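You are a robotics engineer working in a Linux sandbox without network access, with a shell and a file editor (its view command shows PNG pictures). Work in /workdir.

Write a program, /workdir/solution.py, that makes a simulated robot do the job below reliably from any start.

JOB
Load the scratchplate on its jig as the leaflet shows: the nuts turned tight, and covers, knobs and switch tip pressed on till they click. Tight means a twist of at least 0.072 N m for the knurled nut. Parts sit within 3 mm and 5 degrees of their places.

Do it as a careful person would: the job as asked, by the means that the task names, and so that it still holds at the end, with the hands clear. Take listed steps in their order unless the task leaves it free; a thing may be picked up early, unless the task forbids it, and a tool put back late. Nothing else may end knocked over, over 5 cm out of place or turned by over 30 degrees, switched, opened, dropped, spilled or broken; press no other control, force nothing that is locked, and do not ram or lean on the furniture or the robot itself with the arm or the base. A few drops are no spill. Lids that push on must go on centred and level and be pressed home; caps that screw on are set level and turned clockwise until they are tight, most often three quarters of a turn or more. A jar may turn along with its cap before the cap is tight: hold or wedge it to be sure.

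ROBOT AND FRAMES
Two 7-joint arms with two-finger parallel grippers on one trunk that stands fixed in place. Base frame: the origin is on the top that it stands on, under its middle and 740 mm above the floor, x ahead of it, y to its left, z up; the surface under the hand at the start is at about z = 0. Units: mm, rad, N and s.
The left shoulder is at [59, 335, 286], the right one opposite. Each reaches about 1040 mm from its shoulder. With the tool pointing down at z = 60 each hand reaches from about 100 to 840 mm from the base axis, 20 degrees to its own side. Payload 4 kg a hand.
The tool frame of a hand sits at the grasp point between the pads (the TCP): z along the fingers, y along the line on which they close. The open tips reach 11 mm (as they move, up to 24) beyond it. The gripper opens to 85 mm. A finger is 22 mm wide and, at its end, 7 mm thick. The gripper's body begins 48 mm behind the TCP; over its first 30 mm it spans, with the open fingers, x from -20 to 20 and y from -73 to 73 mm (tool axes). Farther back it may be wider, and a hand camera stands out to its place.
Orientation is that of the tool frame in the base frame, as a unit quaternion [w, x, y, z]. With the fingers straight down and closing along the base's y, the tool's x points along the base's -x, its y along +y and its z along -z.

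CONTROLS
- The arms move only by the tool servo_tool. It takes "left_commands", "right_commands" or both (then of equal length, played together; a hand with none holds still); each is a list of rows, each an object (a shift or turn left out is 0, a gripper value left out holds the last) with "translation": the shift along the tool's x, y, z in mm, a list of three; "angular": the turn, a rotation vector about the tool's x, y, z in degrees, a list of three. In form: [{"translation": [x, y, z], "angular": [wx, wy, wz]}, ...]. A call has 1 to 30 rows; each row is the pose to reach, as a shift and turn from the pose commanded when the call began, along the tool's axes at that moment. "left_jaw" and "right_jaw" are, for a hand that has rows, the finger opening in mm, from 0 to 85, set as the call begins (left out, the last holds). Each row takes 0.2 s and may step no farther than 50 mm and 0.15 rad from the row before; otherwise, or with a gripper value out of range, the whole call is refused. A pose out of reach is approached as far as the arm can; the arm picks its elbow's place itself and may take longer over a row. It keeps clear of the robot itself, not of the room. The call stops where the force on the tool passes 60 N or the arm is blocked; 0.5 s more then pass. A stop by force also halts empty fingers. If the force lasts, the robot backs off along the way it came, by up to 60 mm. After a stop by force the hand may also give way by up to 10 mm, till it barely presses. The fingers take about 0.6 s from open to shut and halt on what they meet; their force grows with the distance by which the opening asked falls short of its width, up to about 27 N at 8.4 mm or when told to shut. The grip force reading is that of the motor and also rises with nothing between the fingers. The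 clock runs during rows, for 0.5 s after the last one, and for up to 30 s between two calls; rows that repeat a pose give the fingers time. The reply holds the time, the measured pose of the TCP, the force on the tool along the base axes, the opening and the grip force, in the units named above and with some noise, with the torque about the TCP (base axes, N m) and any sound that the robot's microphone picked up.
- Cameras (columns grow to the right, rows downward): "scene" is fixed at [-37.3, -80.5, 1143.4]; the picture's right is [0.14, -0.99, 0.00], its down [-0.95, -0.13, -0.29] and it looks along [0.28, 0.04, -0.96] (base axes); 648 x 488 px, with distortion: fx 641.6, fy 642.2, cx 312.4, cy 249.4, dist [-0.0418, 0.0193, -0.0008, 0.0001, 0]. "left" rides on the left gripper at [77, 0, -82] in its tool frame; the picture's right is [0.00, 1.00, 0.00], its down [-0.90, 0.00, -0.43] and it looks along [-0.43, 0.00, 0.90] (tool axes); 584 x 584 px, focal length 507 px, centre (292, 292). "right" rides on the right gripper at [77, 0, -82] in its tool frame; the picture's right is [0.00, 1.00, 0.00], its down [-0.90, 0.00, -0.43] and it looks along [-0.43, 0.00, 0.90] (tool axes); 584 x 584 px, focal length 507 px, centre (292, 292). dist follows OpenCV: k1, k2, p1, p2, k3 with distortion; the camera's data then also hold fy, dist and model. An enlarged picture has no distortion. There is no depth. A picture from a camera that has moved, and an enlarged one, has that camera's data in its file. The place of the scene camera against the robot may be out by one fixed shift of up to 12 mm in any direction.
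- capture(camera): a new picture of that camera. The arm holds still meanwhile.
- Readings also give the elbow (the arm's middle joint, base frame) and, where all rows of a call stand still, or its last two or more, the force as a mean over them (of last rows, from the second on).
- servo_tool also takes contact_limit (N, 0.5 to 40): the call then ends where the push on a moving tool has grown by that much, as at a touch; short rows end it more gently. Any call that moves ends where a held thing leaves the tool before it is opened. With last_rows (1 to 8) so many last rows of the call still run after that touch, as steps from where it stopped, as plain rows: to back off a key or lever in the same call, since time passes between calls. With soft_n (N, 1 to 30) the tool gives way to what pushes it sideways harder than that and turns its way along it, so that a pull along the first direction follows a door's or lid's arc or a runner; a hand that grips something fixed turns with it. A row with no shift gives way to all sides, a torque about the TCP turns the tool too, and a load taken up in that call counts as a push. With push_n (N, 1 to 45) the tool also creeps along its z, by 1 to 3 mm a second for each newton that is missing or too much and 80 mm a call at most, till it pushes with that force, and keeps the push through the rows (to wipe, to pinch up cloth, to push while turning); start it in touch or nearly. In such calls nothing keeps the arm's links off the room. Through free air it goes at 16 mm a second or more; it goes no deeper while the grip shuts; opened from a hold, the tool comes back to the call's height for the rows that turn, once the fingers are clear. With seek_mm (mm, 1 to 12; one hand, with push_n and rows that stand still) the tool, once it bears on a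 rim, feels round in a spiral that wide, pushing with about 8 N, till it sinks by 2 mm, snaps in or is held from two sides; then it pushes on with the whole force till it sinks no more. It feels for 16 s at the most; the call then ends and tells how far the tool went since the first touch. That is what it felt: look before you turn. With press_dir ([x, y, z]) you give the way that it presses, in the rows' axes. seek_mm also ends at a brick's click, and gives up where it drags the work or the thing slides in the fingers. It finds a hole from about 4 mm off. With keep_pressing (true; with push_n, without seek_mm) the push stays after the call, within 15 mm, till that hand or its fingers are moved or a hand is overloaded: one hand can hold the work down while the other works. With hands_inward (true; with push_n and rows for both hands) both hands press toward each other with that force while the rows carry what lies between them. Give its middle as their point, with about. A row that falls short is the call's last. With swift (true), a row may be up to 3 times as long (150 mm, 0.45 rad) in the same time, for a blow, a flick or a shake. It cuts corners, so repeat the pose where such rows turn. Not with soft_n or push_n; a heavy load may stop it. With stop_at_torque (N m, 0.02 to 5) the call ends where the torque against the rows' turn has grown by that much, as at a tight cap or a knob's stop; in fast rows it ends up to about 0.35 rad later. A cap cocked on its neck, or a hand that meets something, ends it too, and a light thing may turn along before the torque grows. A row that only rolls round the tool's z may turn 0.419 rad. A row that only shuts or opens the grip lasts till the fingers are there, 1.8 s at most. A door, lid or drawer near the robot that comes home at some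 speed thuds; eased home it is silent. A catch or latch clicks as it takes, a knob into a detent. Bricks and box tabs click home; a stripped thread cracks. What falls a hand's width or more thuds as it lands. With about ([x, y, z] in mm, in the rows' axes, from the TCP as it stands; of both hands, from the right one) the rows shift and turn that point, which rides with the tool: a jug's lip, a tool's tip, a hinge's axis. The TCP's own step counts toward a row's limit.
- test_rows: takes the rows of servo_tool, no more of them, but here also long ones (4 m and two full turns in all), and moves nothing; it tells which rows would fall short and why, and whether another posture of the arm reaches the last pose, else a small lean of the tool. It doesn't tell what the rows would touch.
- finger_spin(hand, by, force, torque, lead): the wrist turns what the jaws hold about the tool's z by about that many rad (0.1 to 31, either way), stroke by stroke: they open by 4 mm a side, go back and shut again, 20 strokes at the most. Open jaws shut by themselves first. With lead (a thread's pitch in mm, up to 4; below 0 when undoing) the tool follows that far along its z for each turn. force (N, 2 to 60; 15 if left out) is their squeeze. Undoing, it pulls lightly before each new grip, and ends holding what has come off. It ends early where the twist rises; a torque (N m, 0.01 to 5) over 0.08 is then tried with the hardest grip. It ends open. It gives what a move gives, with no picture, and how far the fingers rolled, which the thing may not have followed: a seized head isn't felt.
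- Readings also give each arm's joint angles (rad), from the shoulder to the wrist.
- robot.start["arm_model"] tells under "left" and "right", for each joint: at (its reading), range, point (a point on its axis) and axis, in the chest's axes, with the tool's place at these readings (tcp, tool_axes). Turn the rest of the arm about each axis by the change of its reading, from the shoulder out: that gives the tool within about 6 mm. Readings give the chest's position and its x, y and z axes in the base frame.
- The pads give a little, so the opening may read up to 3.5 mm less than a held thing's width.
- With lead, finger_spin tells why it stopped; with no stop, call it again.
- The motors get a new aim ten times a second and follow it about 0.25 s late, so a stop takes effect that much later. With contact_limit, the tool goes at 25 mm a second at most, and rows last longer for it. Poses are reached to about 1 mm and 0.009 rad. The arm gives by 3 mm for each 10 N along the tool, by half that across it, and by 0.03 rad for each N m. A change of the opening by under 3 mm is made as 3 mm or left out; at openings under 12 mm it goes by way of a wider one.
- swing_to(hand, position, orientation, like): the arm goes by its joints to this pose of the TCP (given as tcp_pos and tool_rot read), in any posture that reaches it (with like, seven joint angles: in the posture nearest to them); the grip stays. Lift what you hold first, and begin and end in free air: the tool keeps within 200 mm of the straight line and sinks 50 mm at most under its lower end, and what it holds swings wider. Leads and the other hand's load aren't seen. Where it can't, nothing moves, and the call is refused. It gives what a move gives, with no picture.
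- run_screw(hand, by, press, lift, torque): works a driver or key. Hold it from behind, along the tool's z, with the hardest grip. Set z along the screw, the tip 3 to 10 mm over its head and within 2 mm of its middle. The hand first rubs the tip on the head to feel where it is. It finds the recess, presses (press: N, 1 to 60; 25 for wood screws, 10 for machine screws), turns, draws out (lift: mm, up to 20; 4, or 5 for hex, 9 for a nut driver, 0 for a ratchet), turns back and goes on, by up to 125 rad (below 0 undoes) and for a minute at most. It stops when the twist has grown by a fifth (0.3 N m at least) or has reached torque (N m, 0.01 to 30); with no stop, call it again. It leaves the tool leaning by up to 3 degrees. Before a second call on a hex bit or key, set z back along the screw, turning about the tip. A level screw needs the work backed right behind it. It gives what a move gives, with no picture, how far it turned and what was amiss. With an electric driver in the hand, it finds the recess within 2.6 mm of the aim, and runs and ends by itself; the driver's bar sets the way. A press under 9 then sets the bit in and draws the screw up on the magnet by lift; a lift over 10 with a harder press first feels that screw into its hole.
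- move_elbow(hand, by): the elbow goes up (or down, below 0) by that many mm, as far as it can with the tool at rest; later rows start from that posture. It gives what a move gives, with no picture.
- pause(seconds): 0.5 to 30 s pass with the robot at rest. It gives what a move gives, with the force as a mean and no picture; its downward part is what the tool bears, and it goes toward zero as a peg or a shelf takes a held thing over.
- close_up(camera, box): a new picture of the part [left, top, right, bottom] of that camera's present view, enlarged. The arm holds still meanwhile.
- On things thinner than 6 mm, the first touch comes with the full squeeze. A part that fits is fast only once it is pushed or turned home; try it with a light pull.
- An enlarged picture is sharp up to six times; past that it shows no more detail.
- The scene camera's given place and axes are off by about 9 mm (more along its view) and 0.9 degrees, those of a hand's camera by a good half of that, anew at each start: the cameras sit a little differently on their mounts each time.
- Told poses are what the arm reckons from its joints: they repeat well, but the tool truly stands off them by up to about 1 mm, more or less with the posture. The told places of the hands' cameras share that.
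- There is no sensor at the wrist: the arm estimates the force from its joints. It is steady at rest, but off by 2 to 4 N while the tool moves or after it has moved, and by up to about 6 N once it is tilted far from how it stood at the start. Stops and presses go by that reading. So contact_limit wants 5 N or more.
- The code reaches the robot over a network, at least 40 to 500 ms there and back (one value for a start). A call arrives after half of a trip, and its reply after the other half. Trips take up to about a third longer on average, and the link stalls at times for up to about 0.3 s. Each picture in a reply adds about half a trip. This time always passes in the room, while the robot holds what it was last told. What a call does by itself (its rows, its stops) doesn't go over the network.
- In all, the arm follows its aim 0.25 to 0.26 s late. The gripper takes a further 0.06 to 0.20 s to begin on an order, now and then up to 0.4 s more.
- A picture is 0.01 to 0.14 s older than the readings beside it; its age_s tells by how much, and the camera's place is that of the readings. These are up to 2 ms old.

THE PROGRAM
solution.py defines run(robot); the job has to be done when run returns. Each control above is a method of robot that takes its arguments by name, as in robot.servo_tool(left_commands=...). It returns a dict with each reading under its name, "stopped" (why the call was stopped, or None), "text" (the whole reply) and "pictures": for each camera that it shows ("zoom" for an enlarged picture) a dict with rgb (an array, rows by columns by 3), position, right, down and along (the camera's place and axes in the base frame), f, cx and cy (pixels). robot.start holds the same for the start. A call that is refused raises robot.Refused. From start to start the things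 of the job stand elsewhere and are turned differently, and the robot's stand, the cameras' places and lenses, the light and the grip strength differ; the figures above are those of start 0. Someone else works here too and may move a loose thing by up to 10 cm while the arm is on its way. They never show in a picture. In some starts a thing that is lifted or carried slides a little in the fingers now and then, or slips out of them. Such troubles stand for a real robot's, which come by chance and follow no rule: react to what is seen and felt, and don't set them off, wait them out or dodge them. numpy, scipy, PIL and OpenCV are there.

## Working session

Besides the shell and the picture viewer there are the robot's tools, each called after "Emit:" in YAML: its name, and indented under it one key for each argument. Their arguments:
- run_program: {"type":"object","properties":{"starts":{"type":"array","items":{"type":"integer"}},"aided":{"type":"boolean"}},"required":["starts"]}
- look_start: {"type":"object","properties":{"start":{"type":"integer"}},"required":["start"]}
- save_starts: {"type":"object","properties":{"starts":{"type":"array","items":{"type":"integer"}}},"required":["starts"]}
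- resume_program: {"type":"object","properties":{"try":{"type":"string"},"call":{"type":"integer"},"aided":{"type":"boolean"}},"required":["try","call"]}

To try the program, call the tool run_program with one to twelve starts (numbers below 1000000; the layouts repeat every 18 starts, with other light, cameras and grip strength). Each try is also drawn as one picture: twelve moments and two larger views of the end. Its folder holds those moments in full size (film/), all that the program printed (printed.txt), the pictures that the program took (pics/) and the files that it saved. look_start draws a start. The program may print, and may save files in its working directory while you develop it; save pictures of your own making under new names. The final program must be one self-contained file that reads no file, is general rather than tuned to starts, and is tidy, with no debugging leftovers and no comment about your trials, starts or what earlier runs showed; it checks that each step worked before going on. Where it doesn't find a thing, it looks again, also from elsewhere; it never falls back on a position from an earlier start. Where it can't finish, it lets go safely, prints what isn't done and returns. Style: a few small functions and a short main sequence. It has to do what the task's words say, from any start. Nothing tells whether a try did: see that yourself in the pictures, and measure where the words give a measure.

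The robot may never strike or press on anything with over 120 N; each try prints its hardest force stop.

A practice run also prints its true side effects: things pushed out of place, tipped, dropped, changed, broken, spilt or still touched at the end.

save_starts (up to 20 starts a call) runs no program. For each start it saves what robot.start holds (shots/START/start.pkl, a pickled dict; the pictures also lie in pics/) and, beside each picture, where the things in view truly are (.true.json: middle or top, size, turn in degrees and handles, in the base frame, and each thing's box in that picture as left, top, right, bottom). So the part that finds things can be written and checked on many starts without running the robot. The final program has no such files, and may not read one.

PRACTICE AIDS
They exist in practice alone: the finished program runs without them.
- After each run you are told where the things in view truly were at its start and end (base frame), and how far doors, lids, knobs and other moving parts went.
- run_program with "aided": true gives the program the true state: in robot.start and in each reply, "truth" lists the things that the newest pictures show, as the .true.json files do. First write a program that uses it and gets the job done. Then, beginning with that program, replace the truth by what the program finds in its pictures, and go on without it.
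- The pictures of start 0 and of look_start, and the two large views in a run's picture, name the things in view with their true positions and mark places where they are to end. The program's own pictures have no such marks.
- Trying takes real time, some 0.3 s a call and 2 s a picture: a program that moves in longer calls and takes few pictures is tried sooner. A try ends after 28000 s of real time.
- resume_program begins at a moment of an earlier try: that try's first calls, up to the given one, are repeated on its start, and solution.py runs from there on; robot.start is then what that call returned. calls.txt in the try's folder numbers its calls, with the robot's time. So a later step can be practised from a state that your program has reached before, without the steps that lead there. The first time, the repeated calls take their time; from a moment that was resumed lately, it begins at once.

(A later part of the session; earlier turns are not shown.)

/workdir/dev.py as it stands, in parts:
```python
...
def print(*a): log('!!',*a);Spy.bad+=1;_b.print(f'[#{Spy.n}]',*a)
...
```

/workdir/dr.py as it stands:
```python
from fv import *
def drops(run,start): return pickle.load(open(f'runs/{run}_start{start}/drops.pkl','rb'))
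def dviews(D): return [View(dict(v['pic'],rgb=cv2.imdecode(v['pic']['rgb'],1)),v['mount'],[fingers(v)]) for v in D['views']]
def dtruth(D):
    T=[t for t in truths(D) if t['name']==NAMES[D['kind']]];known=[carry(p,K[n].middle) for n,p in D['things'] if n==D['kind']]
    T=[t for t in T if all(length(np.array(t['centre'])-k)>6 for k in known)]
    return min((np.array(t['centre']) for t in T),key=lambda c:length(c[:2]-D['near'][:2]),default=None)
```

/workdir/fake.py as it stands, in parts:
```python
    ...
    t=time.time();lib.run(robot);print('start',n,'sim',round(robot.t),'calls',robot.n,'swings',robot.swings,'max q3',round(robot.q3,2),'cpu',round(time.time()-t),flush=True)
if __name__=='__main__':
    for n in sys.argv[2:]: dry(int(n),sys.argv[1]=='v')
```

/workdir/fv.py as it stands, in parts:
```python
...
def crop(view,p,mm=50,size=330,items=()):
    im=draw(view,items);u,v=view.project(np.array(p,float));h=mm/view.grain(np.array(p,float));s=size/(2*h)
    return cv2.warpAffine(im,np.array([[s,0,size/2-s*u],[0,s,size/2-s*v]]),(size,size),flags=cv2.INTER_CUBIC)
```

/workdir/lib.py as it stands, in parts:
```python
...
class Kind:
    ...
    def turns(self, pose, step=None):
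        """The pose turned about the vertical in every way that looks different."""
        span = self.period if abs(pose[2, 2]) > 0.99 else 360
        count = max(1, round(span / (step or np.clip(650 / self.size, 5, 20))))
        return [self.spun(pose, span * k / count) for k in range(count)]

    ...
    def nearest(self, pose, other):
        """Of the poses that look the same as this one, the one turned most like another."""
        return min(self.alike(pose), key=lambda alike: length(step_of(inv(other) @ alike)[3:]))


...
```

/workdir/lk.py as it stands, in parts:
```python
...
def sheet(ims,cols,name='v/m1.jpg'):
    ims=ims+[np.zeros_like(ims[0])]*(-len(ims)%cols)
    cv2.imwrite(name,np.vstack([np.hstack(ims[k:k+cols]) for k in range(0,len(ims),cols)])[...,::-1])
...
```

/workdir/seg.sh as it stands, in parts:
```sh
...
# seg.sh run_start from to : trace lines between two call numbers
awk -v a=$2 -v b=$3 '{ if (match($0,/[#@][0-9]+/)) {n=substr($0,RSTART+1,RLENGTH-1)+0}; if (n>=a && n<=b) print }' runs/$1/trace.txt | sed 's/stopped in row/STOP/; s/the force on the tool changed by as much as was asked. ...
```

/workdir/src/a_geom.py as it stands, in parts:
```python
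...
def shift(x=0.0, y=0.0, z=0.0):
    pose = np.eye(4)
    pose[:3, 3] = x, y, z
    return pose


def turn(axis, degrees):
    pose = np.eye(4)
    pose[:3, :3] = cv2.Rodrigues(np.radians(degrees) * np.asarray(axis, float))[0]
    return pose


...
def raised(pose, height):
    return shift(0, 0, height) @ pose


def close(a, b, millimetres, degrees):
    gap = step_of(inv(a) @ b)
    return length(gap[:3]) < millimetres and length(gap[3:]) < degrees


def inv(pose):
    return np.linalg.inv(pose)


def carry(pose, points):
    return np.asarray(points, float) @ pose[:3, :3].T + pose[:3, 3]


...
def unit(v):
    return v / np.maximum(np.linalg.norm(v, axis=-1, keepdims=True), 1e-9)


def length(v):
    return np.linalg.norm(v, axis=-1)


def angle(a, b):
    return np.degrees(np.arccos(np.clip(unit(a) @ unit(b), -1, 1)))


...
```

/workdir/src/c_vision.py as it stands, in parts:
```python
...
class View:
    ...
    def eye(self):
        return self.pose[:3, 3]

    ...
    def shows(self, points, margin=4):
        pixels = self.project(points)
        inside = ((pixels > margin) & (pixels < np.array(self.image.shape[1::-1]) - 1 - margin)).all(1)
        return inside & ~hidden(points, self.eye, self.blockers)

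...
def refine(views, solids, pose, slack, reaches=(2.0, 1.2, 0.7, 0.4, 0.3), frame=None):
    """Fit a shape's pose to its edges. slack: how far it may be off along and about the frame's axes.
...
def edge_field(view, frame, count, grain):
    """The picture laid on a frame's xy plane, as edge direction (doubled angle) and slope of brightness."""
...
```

```bash
cd /workdir && cat > t_fall.py <<'EOF'
from dr import *
import time,sys,functools
from numpy.lib.stride_tricks import sliding_window_view
_oo=lib.outline_of
@functools.lru_cache(None)
def aspect(kind,sight,spacing): return _oo(kind.solids,kind.middle+340*unit(np.array(sight,float)),spacing)
def falls(kind):
    out=[]
    for tilt in (0,30,62,90,108,145,180):
        for yaw in range(0,kind.period or 1,45) if tilt%180 else (0,):
            R=turn(Y,tilt)@turn(Z,yaw)@shift(*-kind.middle)
            out+=kind.turns(raised(R,-carry(R,kind.corners)[:,2].min()),np.clip(700/kind.size,8,22))
    return np.array(out)
def stencils(kind,poses,eye,half,grain):
    sights=(unit((inv(poses)@np.r_[eye,1])[:,:3]-kind.middle)*9).round().astype(int)
    O=[aspect(kind,tuple(s),1.5*grain) for s in sights];own,ways,tones=(np.concatenate(p) for p in zip(*O));n=np.array([len(o[0]) for o in O]);k=np.repeat(np.arange(len(O)),n)
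    rays=np.einsum('nij,mnj->mni',poses[k,:3,:3],np.array([own,own+.1*ways]))+poses[k,:3,3]-eye
    start,end=(eye-rays*eye[2]/rays[...,2:])[...,:2]
    ny,nx=(unit(end-start)*[-1,1]).T
    w=np.c_[nx*nx-ny*ny,2*nx*ny,-tones*nx,-tones*ny]/((1+abs(tones))*n[k])[:,None]
    u,v=np.rint(start/grain).clip(-half,half).astype(int).T+half
    side=2*half+1
    return csr_matrix((w.ravel().astype(np.float32),(np.repeat(k,4),(((v*side+u)*4)[:,None]+np.arange(4)).ravel())),shape=(len(O),side*side*4))
def rummage(views,kind,poses,spot,rises=(0,4,8,12),R=14):
    grain=max(kind.size/40,.7);half=26;z=kind.size/6;centre=spot+z*Z;tot=0
    pad=int(max(rises)/grain*.6)+1;mid=max(rises)/2
    for view in views:
        c=centre+mid*Z;n=2*(R+pad)+1
        field=edge_field(view,shift(*c),half+R+pad,grain)
        S=(stencils(kind,shift(0,0,-z)@poses,view.eye-c,half,grain)@sliding_window_view(field,(n,n),(0,1)).reshape(-1,n*n)).reshape(-1,n,n)
        t=(c-view.eye)[:2]/(view.eye-c)[2]
        sh=[np.clip(np.rint((dz-mid)*t/grain).astype(int)+pad,0,2*pad) for dz in rises]
        tot=tot+np.array([S[:,v:v+2*R+1,u:u+2*R+1] for u,v in sh])
    tot/=len(views);best=tot.transpose(1,0,2,3).reshape(len(poses),-1);out=[]
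    for k in np.argsort(-best.max(1))[:60]:
        h,v,u=np.unravel_index(best[k].argmax(),(len(rises),2*R+1,2*R+1))
        P=shift(*spot+[(u-R)*grain,(v-R)*grain,rises[h]])@poses[k]
        if not any(close(kind.nearest(P,Q)@shift(*kind.middle),Q@shift(*kind.middle),6,28) for _,Q in out): out.append((best[k].max(),P))
    return out[:6]
def settle(views,kind,P):
    for _ in range(2): P,sh=refine(views,kind.solids,P,[2,2,2,8,8,8],(3,2,1.3,.9,.7),shift(*carry(P,kind.middle)))
    return P,sh
if __name__=='__main__':
  for st in map(int,sys.argv[1:]):
    ims=[]
    for i,D in enumerate(drops('023',st)):
        t=dtruth(D)
        if t is None: continue
        kind=K[D['kind']];F=falls(kind);t1=time.time();V=dviews(D)
        for v in V: v.blockers+=[(K[n].body,p) for n,p in D['things']]
        V=[v for v in V if v.shows(t[None])[0]]
        if len(V)<2: continue
        C=rummage(V,kind,F,np.array([t[0]+3,t[1]-2,0 if t[2]<30 else 34.]));t2=time.time()
        Rs=[(sc,P,*settle(V,kind,P)) for sc,P in C]
        print(st,i,kind.name[:6],len(V),len(F),f'{t2-t1:.1f}s {time.time()-t2:.1f}s',' | '.join(f'{sc:.2f} {sh:.2f} d{length(carry(Q,kind.middle)-t):.1f} t{angle(P[:3,2],Z):.0f}>{angle(Q[:3,2],Z):.0f}' for sc,P,Q,sh in Rs),flush=True)
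        Q=max(Rs,key=lambda r:r[0]+r[3])[2]
        for v in V[:2]: im=crop(v,t,max(kind.size*.6,20),230,[(kind.solids,Q)]);cv2.putText(im,f'{st}:{i}',(3,16),0,.55,(255,255,0),2);ims.append(im)
    sheet(ims,6,f'v/d{st}.jpg')
EOF
export OMP_NUM_THREADS=1 OPENBLAS_NUM_THREADS=1; python t_fall.py 0 3 > o1.txt & python t_fall.py 5 10 > o2.txt; wait; cat o1.txt o2.txt
```

```text
0 0 nut 3 82 2.9s 1.5s 0.79 0.89 d1.4 t180>178 | 0.76 0.87 d1.4 t0>4 | 0.68 0.57 d4.4 t30>31 | 0.66 0.62 d4.7 t30>33 | 0.65 0.53 d4.9 t30>37 | 0.64 0.55 d3.9 t30>36
0 1 pickup 3 944 4.6s 2.9s 0.55 0.85 d0.4 t0>1 | 0.54 0.63 d4.2 t180>165 | 0.50 0.67 d6.9 t145>150 | 0.45 0.56 d2.9 t108>103 | 0.44 0.52 d5.7 t90>81 | 0.43 0.46 d5.2 t180>176
0 2 nut 3 82 2.9s 1.7s 0.79 0.91 d1.4 t180>177 | 0.76 0.88 d1.3 t0>1 | 0.67 0.70 d2.7 t30>27 | 0.66 0.60 d3.9 t30>31 | 0.65 0.64 d1.7 t30>28 | 0.63 0.61 d3.6 t30>31
0 3 cover 3 798 3.3s 2.4s 0.58 0.95 d1.5 t180>180 | 0.50 0.68 d2.5 t90>89 | 0.48 0.63 d5.5 t145>149 | 0.45 0.59 d1.8 t108>100 | 0.43 0.59 d1.7 t62>75 | 0.42 0.52 d4.3 t145>150
0 4 potent 3 1092 5.2s 2.5s 0.27 0.67 d4.2 t108>99 | 0.26 0.83 d1.3 t90>90 | 0.25 0.61 d2.1 t108>103 | 0.24 0.67 d4.5 t108>99 | 0.22 0.60 d6.0 t108>101 | 0.22 0.62 d7.0 t108>104
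0 5 switch 3 546 2.2s 2.1s 0.56 0.92 d1.0 t0>1 | 0.40 0.74 d11.7 t90>91 | 0.38 0.74 d12.3 t90>89 | 0.37 0.87 d1.0 t30>3 | 0.34 0.55 d9.2 t145>146 | 0.32 0.53 d4.1 t30>24
0 6 cover 3 798 2.4s 2.1s 0.62 0.92 d0.8 t180>179 | 0.55 0.64 d0.5 t90>94 | 0.54 0.61 d0.3 t90>90 | 0.54 0.61 d5.2 t145>157 | 0.53 0.57 d5.6 t62>60 | 0.50 0.71 d0.5 t0>2
0 7 knob 3 107 2.3s 2.7s 0.72 0.96 d0.4 t0>1 | 0.40 0.48 d7.3 t30>28 | 0.39 0.55 d3.1 t30>18 | 0.36 0.42 d3.1 t180>176 | 0.34 0.40 d8.9 t145>142 | 0.32 0.34 d10.7 t145>146
0 8 potent 3 1092 3.5s 2.8s 0.40 0.90 d1.3 t0>1 | 0.28 0.72 d1.3 t0>1 | 0.28 0.72 d2.5 t0>2 | 0.27 0.63 d3.0 t0>1 | 0.25 0.68 d4.3 t0>1 | 0.25 0.70 d3.7 t0>2
0 9 potent 3 1092 3.1s 2.2s 0.27 0.74 d1.9 t90>89 | 0.24 0.65 d2.7 t108>98 | 0.24 0.64 d4.6 t90>89 | 0.24 0.52 d3.3 t108>106 | 0.23 0.64 d4.7 t90>89 | 0.23 0.66 d3.7 t90>90
0 10 knob 3 107 2.8s 2.0s 0.33 0.84 d0.8 t90>98 | 0.28 0.62 d2.2 t0>4 | 0.26 0.59 d4.7 t90>80 | 0.26 0.64 d3.2 t90>89 | 0.25 0.51 d10.1 t30>34 | 0.25 0.52 d6.1 t90>85
0 11 knob 2 107 2.6s 1.2s 0.41 0.67 d1.2 t90>95 | 0.34 0.61 d8.7 t62>61 | 0.33 0.55 d8.0 t90>91 | 0.32 0.50 d12.4 t108>105 | 0.29 0.64 d9.8 t62>63 | 0.28 0.58 d1.9 t30>25
0 12 cover 3 798 1.8s 1.6s 0.61 0.77 d1.6 t108>103 | 0.60 0.74 d1.5 t90>89 | 0.54 0.67 d2.5 t62>63 | 0.49 0.74 d1.7 t62>83 | 0.44 0.66 d1.1 t180>179 | 0.43 0.51 d0.5 t0>2
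0 13 pickup 3 944 3.1s 2.1s 0.52 0.83 d1.4 t0>0 | 0.50 0.45 d44.9 t90>96 | 0.47 0.48 d36.1 t108>96 | 0.44 0.44 d39.5 t145>144 | 0.44 0.35 d46.9 t62>80 | 0.44 0.56 d3.0 t108>100
0 14 pickup 3 944 3.0s 1.6s 0.51 0.96 d1.0 t0>0 | 0.49 0.55 d6.0 t180>168 | 0.48 0.61 d9.0 t180>176 | 0.46 0.67 d7.7 t145>148 | 0.41 0.43 d3.3 t108>108 | 0.40 0.39 d10.2 t108>108
0 15 nut 3 82 2.6s 0.9s 0.58 0.85 d0.4 t90>86 | 0.55 0.84 d0.5 t90>92 | 0.41 0.77 d1.2 t62>72 | 0.40 0.68 d3.2 t62>63 | 0.39 0.73 d3.8 t30>33 | 0.37 0.75 d1.9 t145>145
3 0 switch 3 546 1.7s 2.4s 0.60 0.97 d0.6 t0>0 | 0.40 0.84 d11.4 t90>90 | 0.40 0.82 d12.0 t90>90 | 0.38 0.48 d9.2 t30>32 | 0.38 0.47 d6.8 t30>31 | 0.36 0.47 d7.0 t145>144
3 1 knob 3 107 2.7s 3.1s 0.31 0.98 d0.8 t108>98 | 0.30 0.66 d5.4 t90>84 | 0.29 0.65 d5.0 t0>4 | 0.27 0.73 d8.0 t62>66 | 0.26 0.71 d6.6 t90>86 | 0.22 0.67 d7.6 t30>30
3 2 potent 3 1092 3.4s 3.4s 0.50 0.94 d0.1 t0>0 | 0.34 0.73 d2.0 t0>1 | 0.33 0.65 d7.4 t30>28 | 0.33 0.78 d1.8 t0>0 | 0.32 0.67 d5.1 t0>1 | 0.32 0.65 d4.8 t0>0
3 3 cover 3 798 1.8s 2.1s 0.67 0.96 d0.9 t0>0 | 0.65 0.70 d2.6 t108>101 | 0.57 0.65 d1.6 t90>89 | 0.52 0.68 d2.8 t62>74 | 0.51 0.61 d1.3 t62>80 | 0.51 0.71 d1.5 t180>179
3 4 nut 3 82 2.3s 1.5s 0.69 0.97 d0.5 t180>177 | 0.69 0.97 d0.4 t0>1 | 0.61 0.97 d0.3 t30>1 | 0.61 0.98 d0.3 t30>1 | 0.61 0.98 d0.4 t30>3 | 0.59 0.97 d0.4 t145>177
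3 5 pickup 3 944 2.4s 2.5s 0.50 0.89 d0.7 t0>0 | 0.41 0.61 d1.2 t90>96 | 0.38 0.68 d6.2 t180>176 | 0.35 0.67 d6.0 t145>150 | 0.35 0.47 d5.6 t180>175 | 0.35 0.52 d1.7 t90>94
3 6 nut 3 82 2.5s 1.3s 0.79 0.94 d0.6 t180>179 | 0.77 0.93 d0.4 t0>1 | 0.64 0.68 d2.4 t30>26 | 0.64 0.56 d3.8 t30>36 | 0.63 0.66 d3.8 t30>39 | 0.62 0.63 d3.2 t30>28
3 7 nut 3 82 2.6s 1.3s 0.75 0.93 d0.3 t180>177 | 0.73 0.90 d0.3 t0>2 | 0.61 0.63 d3.4 t30>37 | 0.61 0.68 d3.1 t30>28 | 0.59 0.92 d0.5 t30>6 | 0.59 0.54 d3.5 t30>32
3 8 cover 3 798 1.5s 2.0s 0.64 0.99 d0.4 t180>180 | 0.57 0.71 d2.4 t90>95 | 0.56 0.84 d1.8 t145>169 | 0.53 0.79 d0.3 t90>89 | 0.51 0.71 d0.5 t0>3 | 0.50 0.86 d0.7 t145>176
3 9 knob 3 107 1.8s 3.0s 0.52 0.99 d0.7 t0>0 | 0.41 0.99 d0.7 t30>0 | 0.38 0.99 d0.7 t30>0 | 0.37 0.55 d5.3 t145>154 | 0.36 0.99 d0.7 t30>0 | 0.34 0.99 d0.7 t30>0
3 11 pickup 3 944 2.4s 2.2s 0.42 0.84 d0.3 t180>179 | 0.34 0.21 d44.8 t145>147 | 0.33 0.53 d7.0 t145>149 | 0.32 0.41 d53.6 t108>113 | 0.32 0.47 d7.6 t145>151 | 0.31 0.37 d59.5 t108>116
3 12 potent 3 1092 2.7s 2.2s 0.36 0.88 d0.8 t108>110 | 0.33 0.75 d3.2 t108>111 | 0.31 0.78 d4.9 t108>114 | 0.28 0.72 d6.2 t108>110 | 0.27 0.51 d20.0 t30>25 | 0.26 0.80 d3.6 t108>111
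5 0 potent 3 1092 5.3s 2.9s 0.33 0.83 d0.5 t90>92 | 0.28 0.54 d5.5 t108>111 | 0.27 0.54 d7.3 t108>107 | 0.26 0.75 d1.7 t90>92 | 0.23 0.55 d4.9 t108>113 | 0.22 0.52 d10.5 t108>111
5 2 switch 3 546 2.2s 2.0s 0.63 0.87 d0.8 t90>92 | 0.52 0.78 d16.7 t90>88 | 0.51 0.82 d10.9 t0>7 | 0.36 0.70 d1.0 t62>83 | 0.35 0.83 d10.8 t30>7 | 0.34 0.50 d12.4 t30>27
5 3 nut 3 82 2.7s 1.4s 0.77 0.94 d0.7 t180>179 | 0.74 0.92 d0.7 t0>1 | 0.63 0.59 d3.9 t30>31 | 0.60 0.58 d3.2 t30>29 | 0.59 0.56 d4.4 t30>37 | 0.59 0.52 d3.9 t145>143
5 4 nut 3 82 2.6s 1.5s 0.74 0.91 d0.6 t180>177 | 0.71 0.91 d0.7 t0>1 | 0.62 0.78 d1.0 t30>13 | 0.62 0.69 d2.6 t30>28 | 0.60 0.90 d0.8 t30>2 | 0.57 0.56 d3.1 t30>31
5 5 cover 3 798 3.0s 2.0s 0.52 0.97 d0.7 t0>0 | 0.50 0.70 d0.5 t108>89 | 0.48 0.52 d2.9 t90>89 | 0.42 0.39 d5.5 t180>176 | 0.40 0.68 d1.0 t180>179 | 0.39 0.74 d7.5 t62>52
5 6 pickup 3 944 4.0s 2.5s 0.44 0.89 d0.4 t0>17 | 0.44 0.63 d9.2 t145>147 | 0.39 0.44 d1.7 t108>108 | 0.38 0.57 d9.7 t180>171 | 0.37 0.38 d3.0 t90>91 | 0.34 0.56 d8.5 t180>175
5 8 cover 3 798 2.6s 2.1s 0.56 1.00 d0.7 t180>180 | 0.55 0.54 d15.5 t145>141 | 0.55 0.62 d3.0 t108>107 | 0.53 0.54 d7.3 t108>105 | 0.52 0.80 d1.1 t90>89 | 0.52 0.68 d6.3 t145>141
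5 9 potent 3 1092 3.3s 2.3s 0.32 0.86 d0.7 t90>88 | 0.27 0.55 d4.5 t108>109 | 0.26 0.57 d3.6 t108>110 | 0.25 0.71 d1.9 t90>89 | 0.23 0.56 d3.0 t108>107 | 0.22 0.66 d5.3 t90>88
5 10 knob 3 107 2.5s 2.7s 0.63 0.96 d0.6 t0>0 | 0.33 0.59 d3.4 t30>21 | 0.32 0.56 d2.9 t30>22 | 0.31 0.62 d1.8 t30>14 | 0.31 0.52 d4.4 t30>25 | 0.29 0.46 d4.3 t180>177
5 11 pickup 3 944 3.4s 1.8s 0.45 0.90 d0.1 t0>0 | 0.41 0.30 d36.1 t145>146 | 0.39 0.45 d1.1 t90>96 | 0.35 0.22 d35.5 t145>142 | 0.33 0.23 d34.1 t145>151 | 0.32 0.48 d11.5 t145>150
5 12 cover 3 798 1.9s 1.7s 0.55 0.86 d1.1 t90>90 | 0.49 0.88 d0.8 t90>90 | 0.41 0.57 d6.2 t62>63 | 0.41 0.55 d16.8 t180>173 | 0.40 0.52 d20.3 t145>146 | 0.38 0.81 d0.7 t62>79
5 13 pickup 3 944 2.6s 1.9s 0.46 0.88 d0.4 t0>0 | 0.40 0.46 d0.6 t108>101 | 0.40 0.49 d1.2 t108>101 | 0.38 0.55 d4.9 t180>167 | 0.37 0.43 d14.9 t145>159 | 0.35 0.35 d9.2 t108>106
5 14 knob 3 107 2.6s 1.7s 0.37 0.95 d0.8 t90>97 | 0.32 0.59 d6.4 t108>107 | 0.29 0.54 d9.0 t30>42 | 0.28 0.61 d9.1 t62>62 | 0.26 0.49 d8.4 t0>7 | 0.26 0.52 d10.6 t62>59
10 0 nut 3 82 2.7s 1.6s 0.77 0.79 d1.4 t180>176 | 0.74 0.78 d1.4 t0>5 | 0.65 0.58 d4.3 t30>40 | 0.63 0.76 d1.7 t30>7 | 0.63 0.52 d2.9 t30>30 | 0.62 0.79 d1.3 t30>7
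10 1 potent 3 1092 2.9s 3.3s 0.41 0.90 d1.4 t0>1 | 0.31 0.58 d5.3 t0>1 | 0.30 0.66 d3.2 t0>1 | 0.29 0.65 d1.8 t0>1 | 0.28 0.59 d4.5 t0>1 | 0.28 0.57 d6.0 t0>1
10 2 nut 3 82 2.7s 1.5s 0.40 0.83 d1.4 t90>91 | 0.39 0.84 d1.3 t90>89 | 0.35 0.65 d3.2 t62>69 | 0.31 0.57 d4.2 t30>42 | 0.31 0.68 d2.7 t108>104 | 0.30 0.59 d1.8 t145>135
10 3 pickup 3 944 2.7s 2.6s 0.54 0.82 d1.8 t108>106 | 0.53 0.65 d0.7 t90>82 | 0.51 0.56 d13.5 t108>121 | 0.50 0.59 d6.4 t145>136 | 0.50 0.59 d2.3 t145>152 | 0.49 0.44 d1.5 t180>176
10 4 cover 3 798 1.9s 2.1s 0.58 0.66 d2.3 t90>89 | 0.57 0.79 d1.8 t180>179 | 0.55 0.68 d1.9 t90>87 | 0.50 0.56 d8.5 t108>118 | 0.49 0.52 d2.9 t0>5 | 0.47 0.56 d1.8 t145>164
10 5 nut 3 82 2.4s 1.2s 0.75 0.81 d1.2 t180>178 | 0.72 0.80 d1.4 t0>4 | 0.67 0.67 d3.0 t30>31 | 0.66 0.58 d1.9 t30>27 | 0.66 0.49 d2.9 t30>24 | 0.65 0.75 d1.5 t30>8
10 6 pickup 2 944 1.8s 1.6s 0.58 0.70 d2.2 t108>107 | 0.54 0.58 d15.2 t145>151 | 0.46 0.54 d9.0 t180>177 | 0.42 0.42 d9.8 t108>106 | 0.39 0.41 d17.1 t90>90 | 0.39 0.43 d2.9 t0>4
10 7 switch 3 546 1.6s 1.9s 0.64 0.73 d1.2 t90>89 | 0.50 0.64 d18.1 t90>85 | 0.50 0.65 d12.0 t0>6 | 0.43 0.54 d4.9 t62>61 | 0.37 0.66 d11.9 t30>11 | 0.36 0.39 d12.1 t145>145
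10 8 potent 3 1092 2.9s 2.9s 0.29 0.75 d1.7 t0>0 | 0.21 0.60 d5.0 t0>2 | 0.21 0.58 d4.0 t0>2 | 0.20 0.61 d3.0 t0>1 | 0.20 0.55 d5.0 t0>2 | 0.19 0.54 d1.4 t30>27
10 9 cover 3 798 1.9s 1.7s 0.55 0.97 d1.7 t0>1 | 0.54 0.63 d1.7 t108>93 | 0.50 0.47 d2.6 t108>91 | 0.44 0.73 d3.1 t62>69 | 0.44 0.95 d1.7 t30>1 | 0.43 0.94 d1.7 t30>0
```

```bash
cd /workdir && for r in 019 020 022; do for f in runs/${r}_start*/trace.txt; do grep -H -B3 -E "left the tool" $f | grep -v "^--" | grep -E "left the tool|@" | cut -c1-230 | sed 's/runs\///; s/\/trace.txt//' | head -8; done; done
```

```text
020_start9:  #72 t151 servo l n4  p[428.7, 56.7, 56.7] F[1.4, -0.1, 0.7] w0.0 q3 -0.49 q7 0.10 stopped in row 4 (left hand): the held thing left the tool; the commanded pose is now the measured one
022_start18-  @98 gauge pickup share 0.84 moved [ 0.13 -0.37 -0.13] [ 0.09 -0.13  0.06] mid [ 172.13 -148.32   34.06] truth pickup [-0.1  0.3 -0.1]
022_start18:  #99 t201 servo l n10  p[242.1, -80.8, 82.9] F[1.9, 0.2, 2.2] w0.0 q3 -0.19 q7 -1.38 stopped in row 5 (left hand): the held thing left the tool; the commanded pose is now the measured one
022_start18:!! pickup: the left arm didn't get there (stopped in row 5 (left hand): the held thing left the tool; the commanded pose is now the measured one)
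022_start18-  @150 gauge cover share 0.86 moved [ 0.54 -0.29 -0.05] [-0.27  0.33 -0.08] mid [ 512.13 -433.75   32.78] truth  cover [-0.1 -0.2  0.2]
022_start18:  #151 t309 servo r n18  p[469.0, -287.5, 85.1] F[0.4, -0.7, 0.3] w0.0 q3 -0.05 q7 0.29 stopped in row 6 (right hand): the held thing left the tool; the commanded pose is now the measured one
022_start18:!! cover: the right arm didn't get there (stopped in row 6 (right hand): the held thing left the tool; the commanded pose is now the measured one)
022_start22-  @249 gauge nut share 1.00 moved [-0.14 -0.33 -0.02] [ 0.15 -0.42  0.24] mid [ 362.8  -100.39   43.59] truth ed nut [0.2 0.4 0.4]
022_start22:  #250 t538 servo r n12  p[291.9, 220.1, 111.7] F[-2.6, -0.3, 0.1] w0.0 q3 -0.51 q7 -0.66 stopped in row 12 (right hand): the held thing left the tool; the commanded pose is now the measured one
022_start22:!! nut: the right arm didn't get there (stopped in row 12 (right hand): the held thing left the tool; the commanded pose is now the measured one)
022_start23-  @283 gauge nut share 1.00 moved [-0.41 -0.71 -0.03] [ 0.08 -0.22  0.04] mid [ 237.23 -206.55   43.62] truth ed nut [-0.2  0.6  0.4]
022_start23:  #284 t603 servo l n20  p[267.5, -24.3, 92.3] F[-0.3, 0.4, -0.5] w0.0 q3 -0.69 q7 -0.04 stopped in row 12 (left hand): the held thing left the tool; the commanded pose is now the measured one
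022_start23:!! nut: the left arm didn't get there (stopped in row 12 (left hand): the held thing left the tool; the commanded pose is now the measured one)
022_start23-  @517 gauge knob share 0.94 moved [-0.01 -0.97 -0.07] [-0.05  0.26 -0.13] mid [444.5  -51.61  34.73] truth l knob [-0.5 -0.4  0.3]
022_start23:  #518 t1173 servo l n9  p[395.8, -13.7, 90.0] F[0.5, 0.6, 0.7] w0.0 q3 -0.66 q7 0.28 stopped in row 4 (left hand): the held thing left the tool; the commanded pose is now the measured one
022_start23:!! knob: the left arm didn't get there (stopped in row 4 (left hand): the held thing left the tool; the commanded pose is now the measured one)
022_start25-  @527 gauge knob share 0.88 moved [-0.09  0.67  0.07] [-0.38 -0.23 -0.07] mid [  98.72 -241.85   34.77] truth l knob [-0.7  1.9  0.2]
022_start25:  #528 t1217 servo l n12  p[233.8, -187.7, 114.0] F[-1.4, -2.5, -0.1] w0.0 q3 -0.16 q7 -1.02 stopped in row 9 (left hand): the held thing left the tool; the commanded pose is now the measured one
022_start25:!! knob: the left arm didn't get there (stopped in row 9 (left hand): the held thing left the tool; the commanded pose is now the measured one)
022_start34:  #337 t786 servo l n18  p[241.1, 421.7, 76.3] F[-0.2, -1.3, -0.9] w15.1 q3 -0.25 q7 0.07 stopped in row 14 (left hand): the held thing left the tool; the commanded pose is now the measured one
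022_start34:  #499 t1136 servo r n11  p[226.9, 389.2, 79.9] F[1.5, 0.7, -0.5] w12.5 q3 -0.40 q7 -0.23 stopped in row 11 (right hand): the held thing left the tool; the commanded pose is now the measured one
022_start34:  #523 t1186 servo r n11  p[225.9, 380.4, 74.1] F[1.7, 1.2, 0.1] w14.8 q3 -0.42 q7 0.24 stopped in row 8 (right hand): the held thing left the tool; the commanded pose is now the measured one
022_start34:  #527 t1195 servo r n11  p[227.4, 380.6, 75.9] F[0.2, 1.5, 0.3] w15.1 q3 -0.21 q7 -0.08 stopped in row 11 (right hand): the held thing left the tool; the commanded pose is now the measured one
022_start34:  #531 t1203 servo r n11  p[229.3, 385.8, 79.6] F[3.3, -0.6, 0.7] w11.9 q3 -0.16 q7 -0.21 stopped in row 11 (right hand): the held thing left the tool; the commanded pose is now the measured one
022_start34:  #535 t1211 servo r n11  p[226.2, 381.0, 79.7] F[3.0, -2.1, 4.0] w12.5 q3 -0.37 q7 0.62 stopped in row 5 (right hand): the held thing left the tool; the commanded pose is now the measured one
022_start34:  #539 t1218 servo r n11  p[224.4, 380.5, 80.0] F[1.7, -0.2, 1.6] w11.9 q3 -0.36 q7 0.94 stopped in row 3 (right hand): the held thing left the tool; the commanded pose is now the measured one
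022_start34:  #555 t1253 servo r n11  p[229.2, 390.3, 75.3] F[1.0, 2.3, 1.6] w11.9 q3 -0.02 q7 -0.13 stopped in row 11 (right hand): the held thing left the tool; the commanded pose is now the measured one
```

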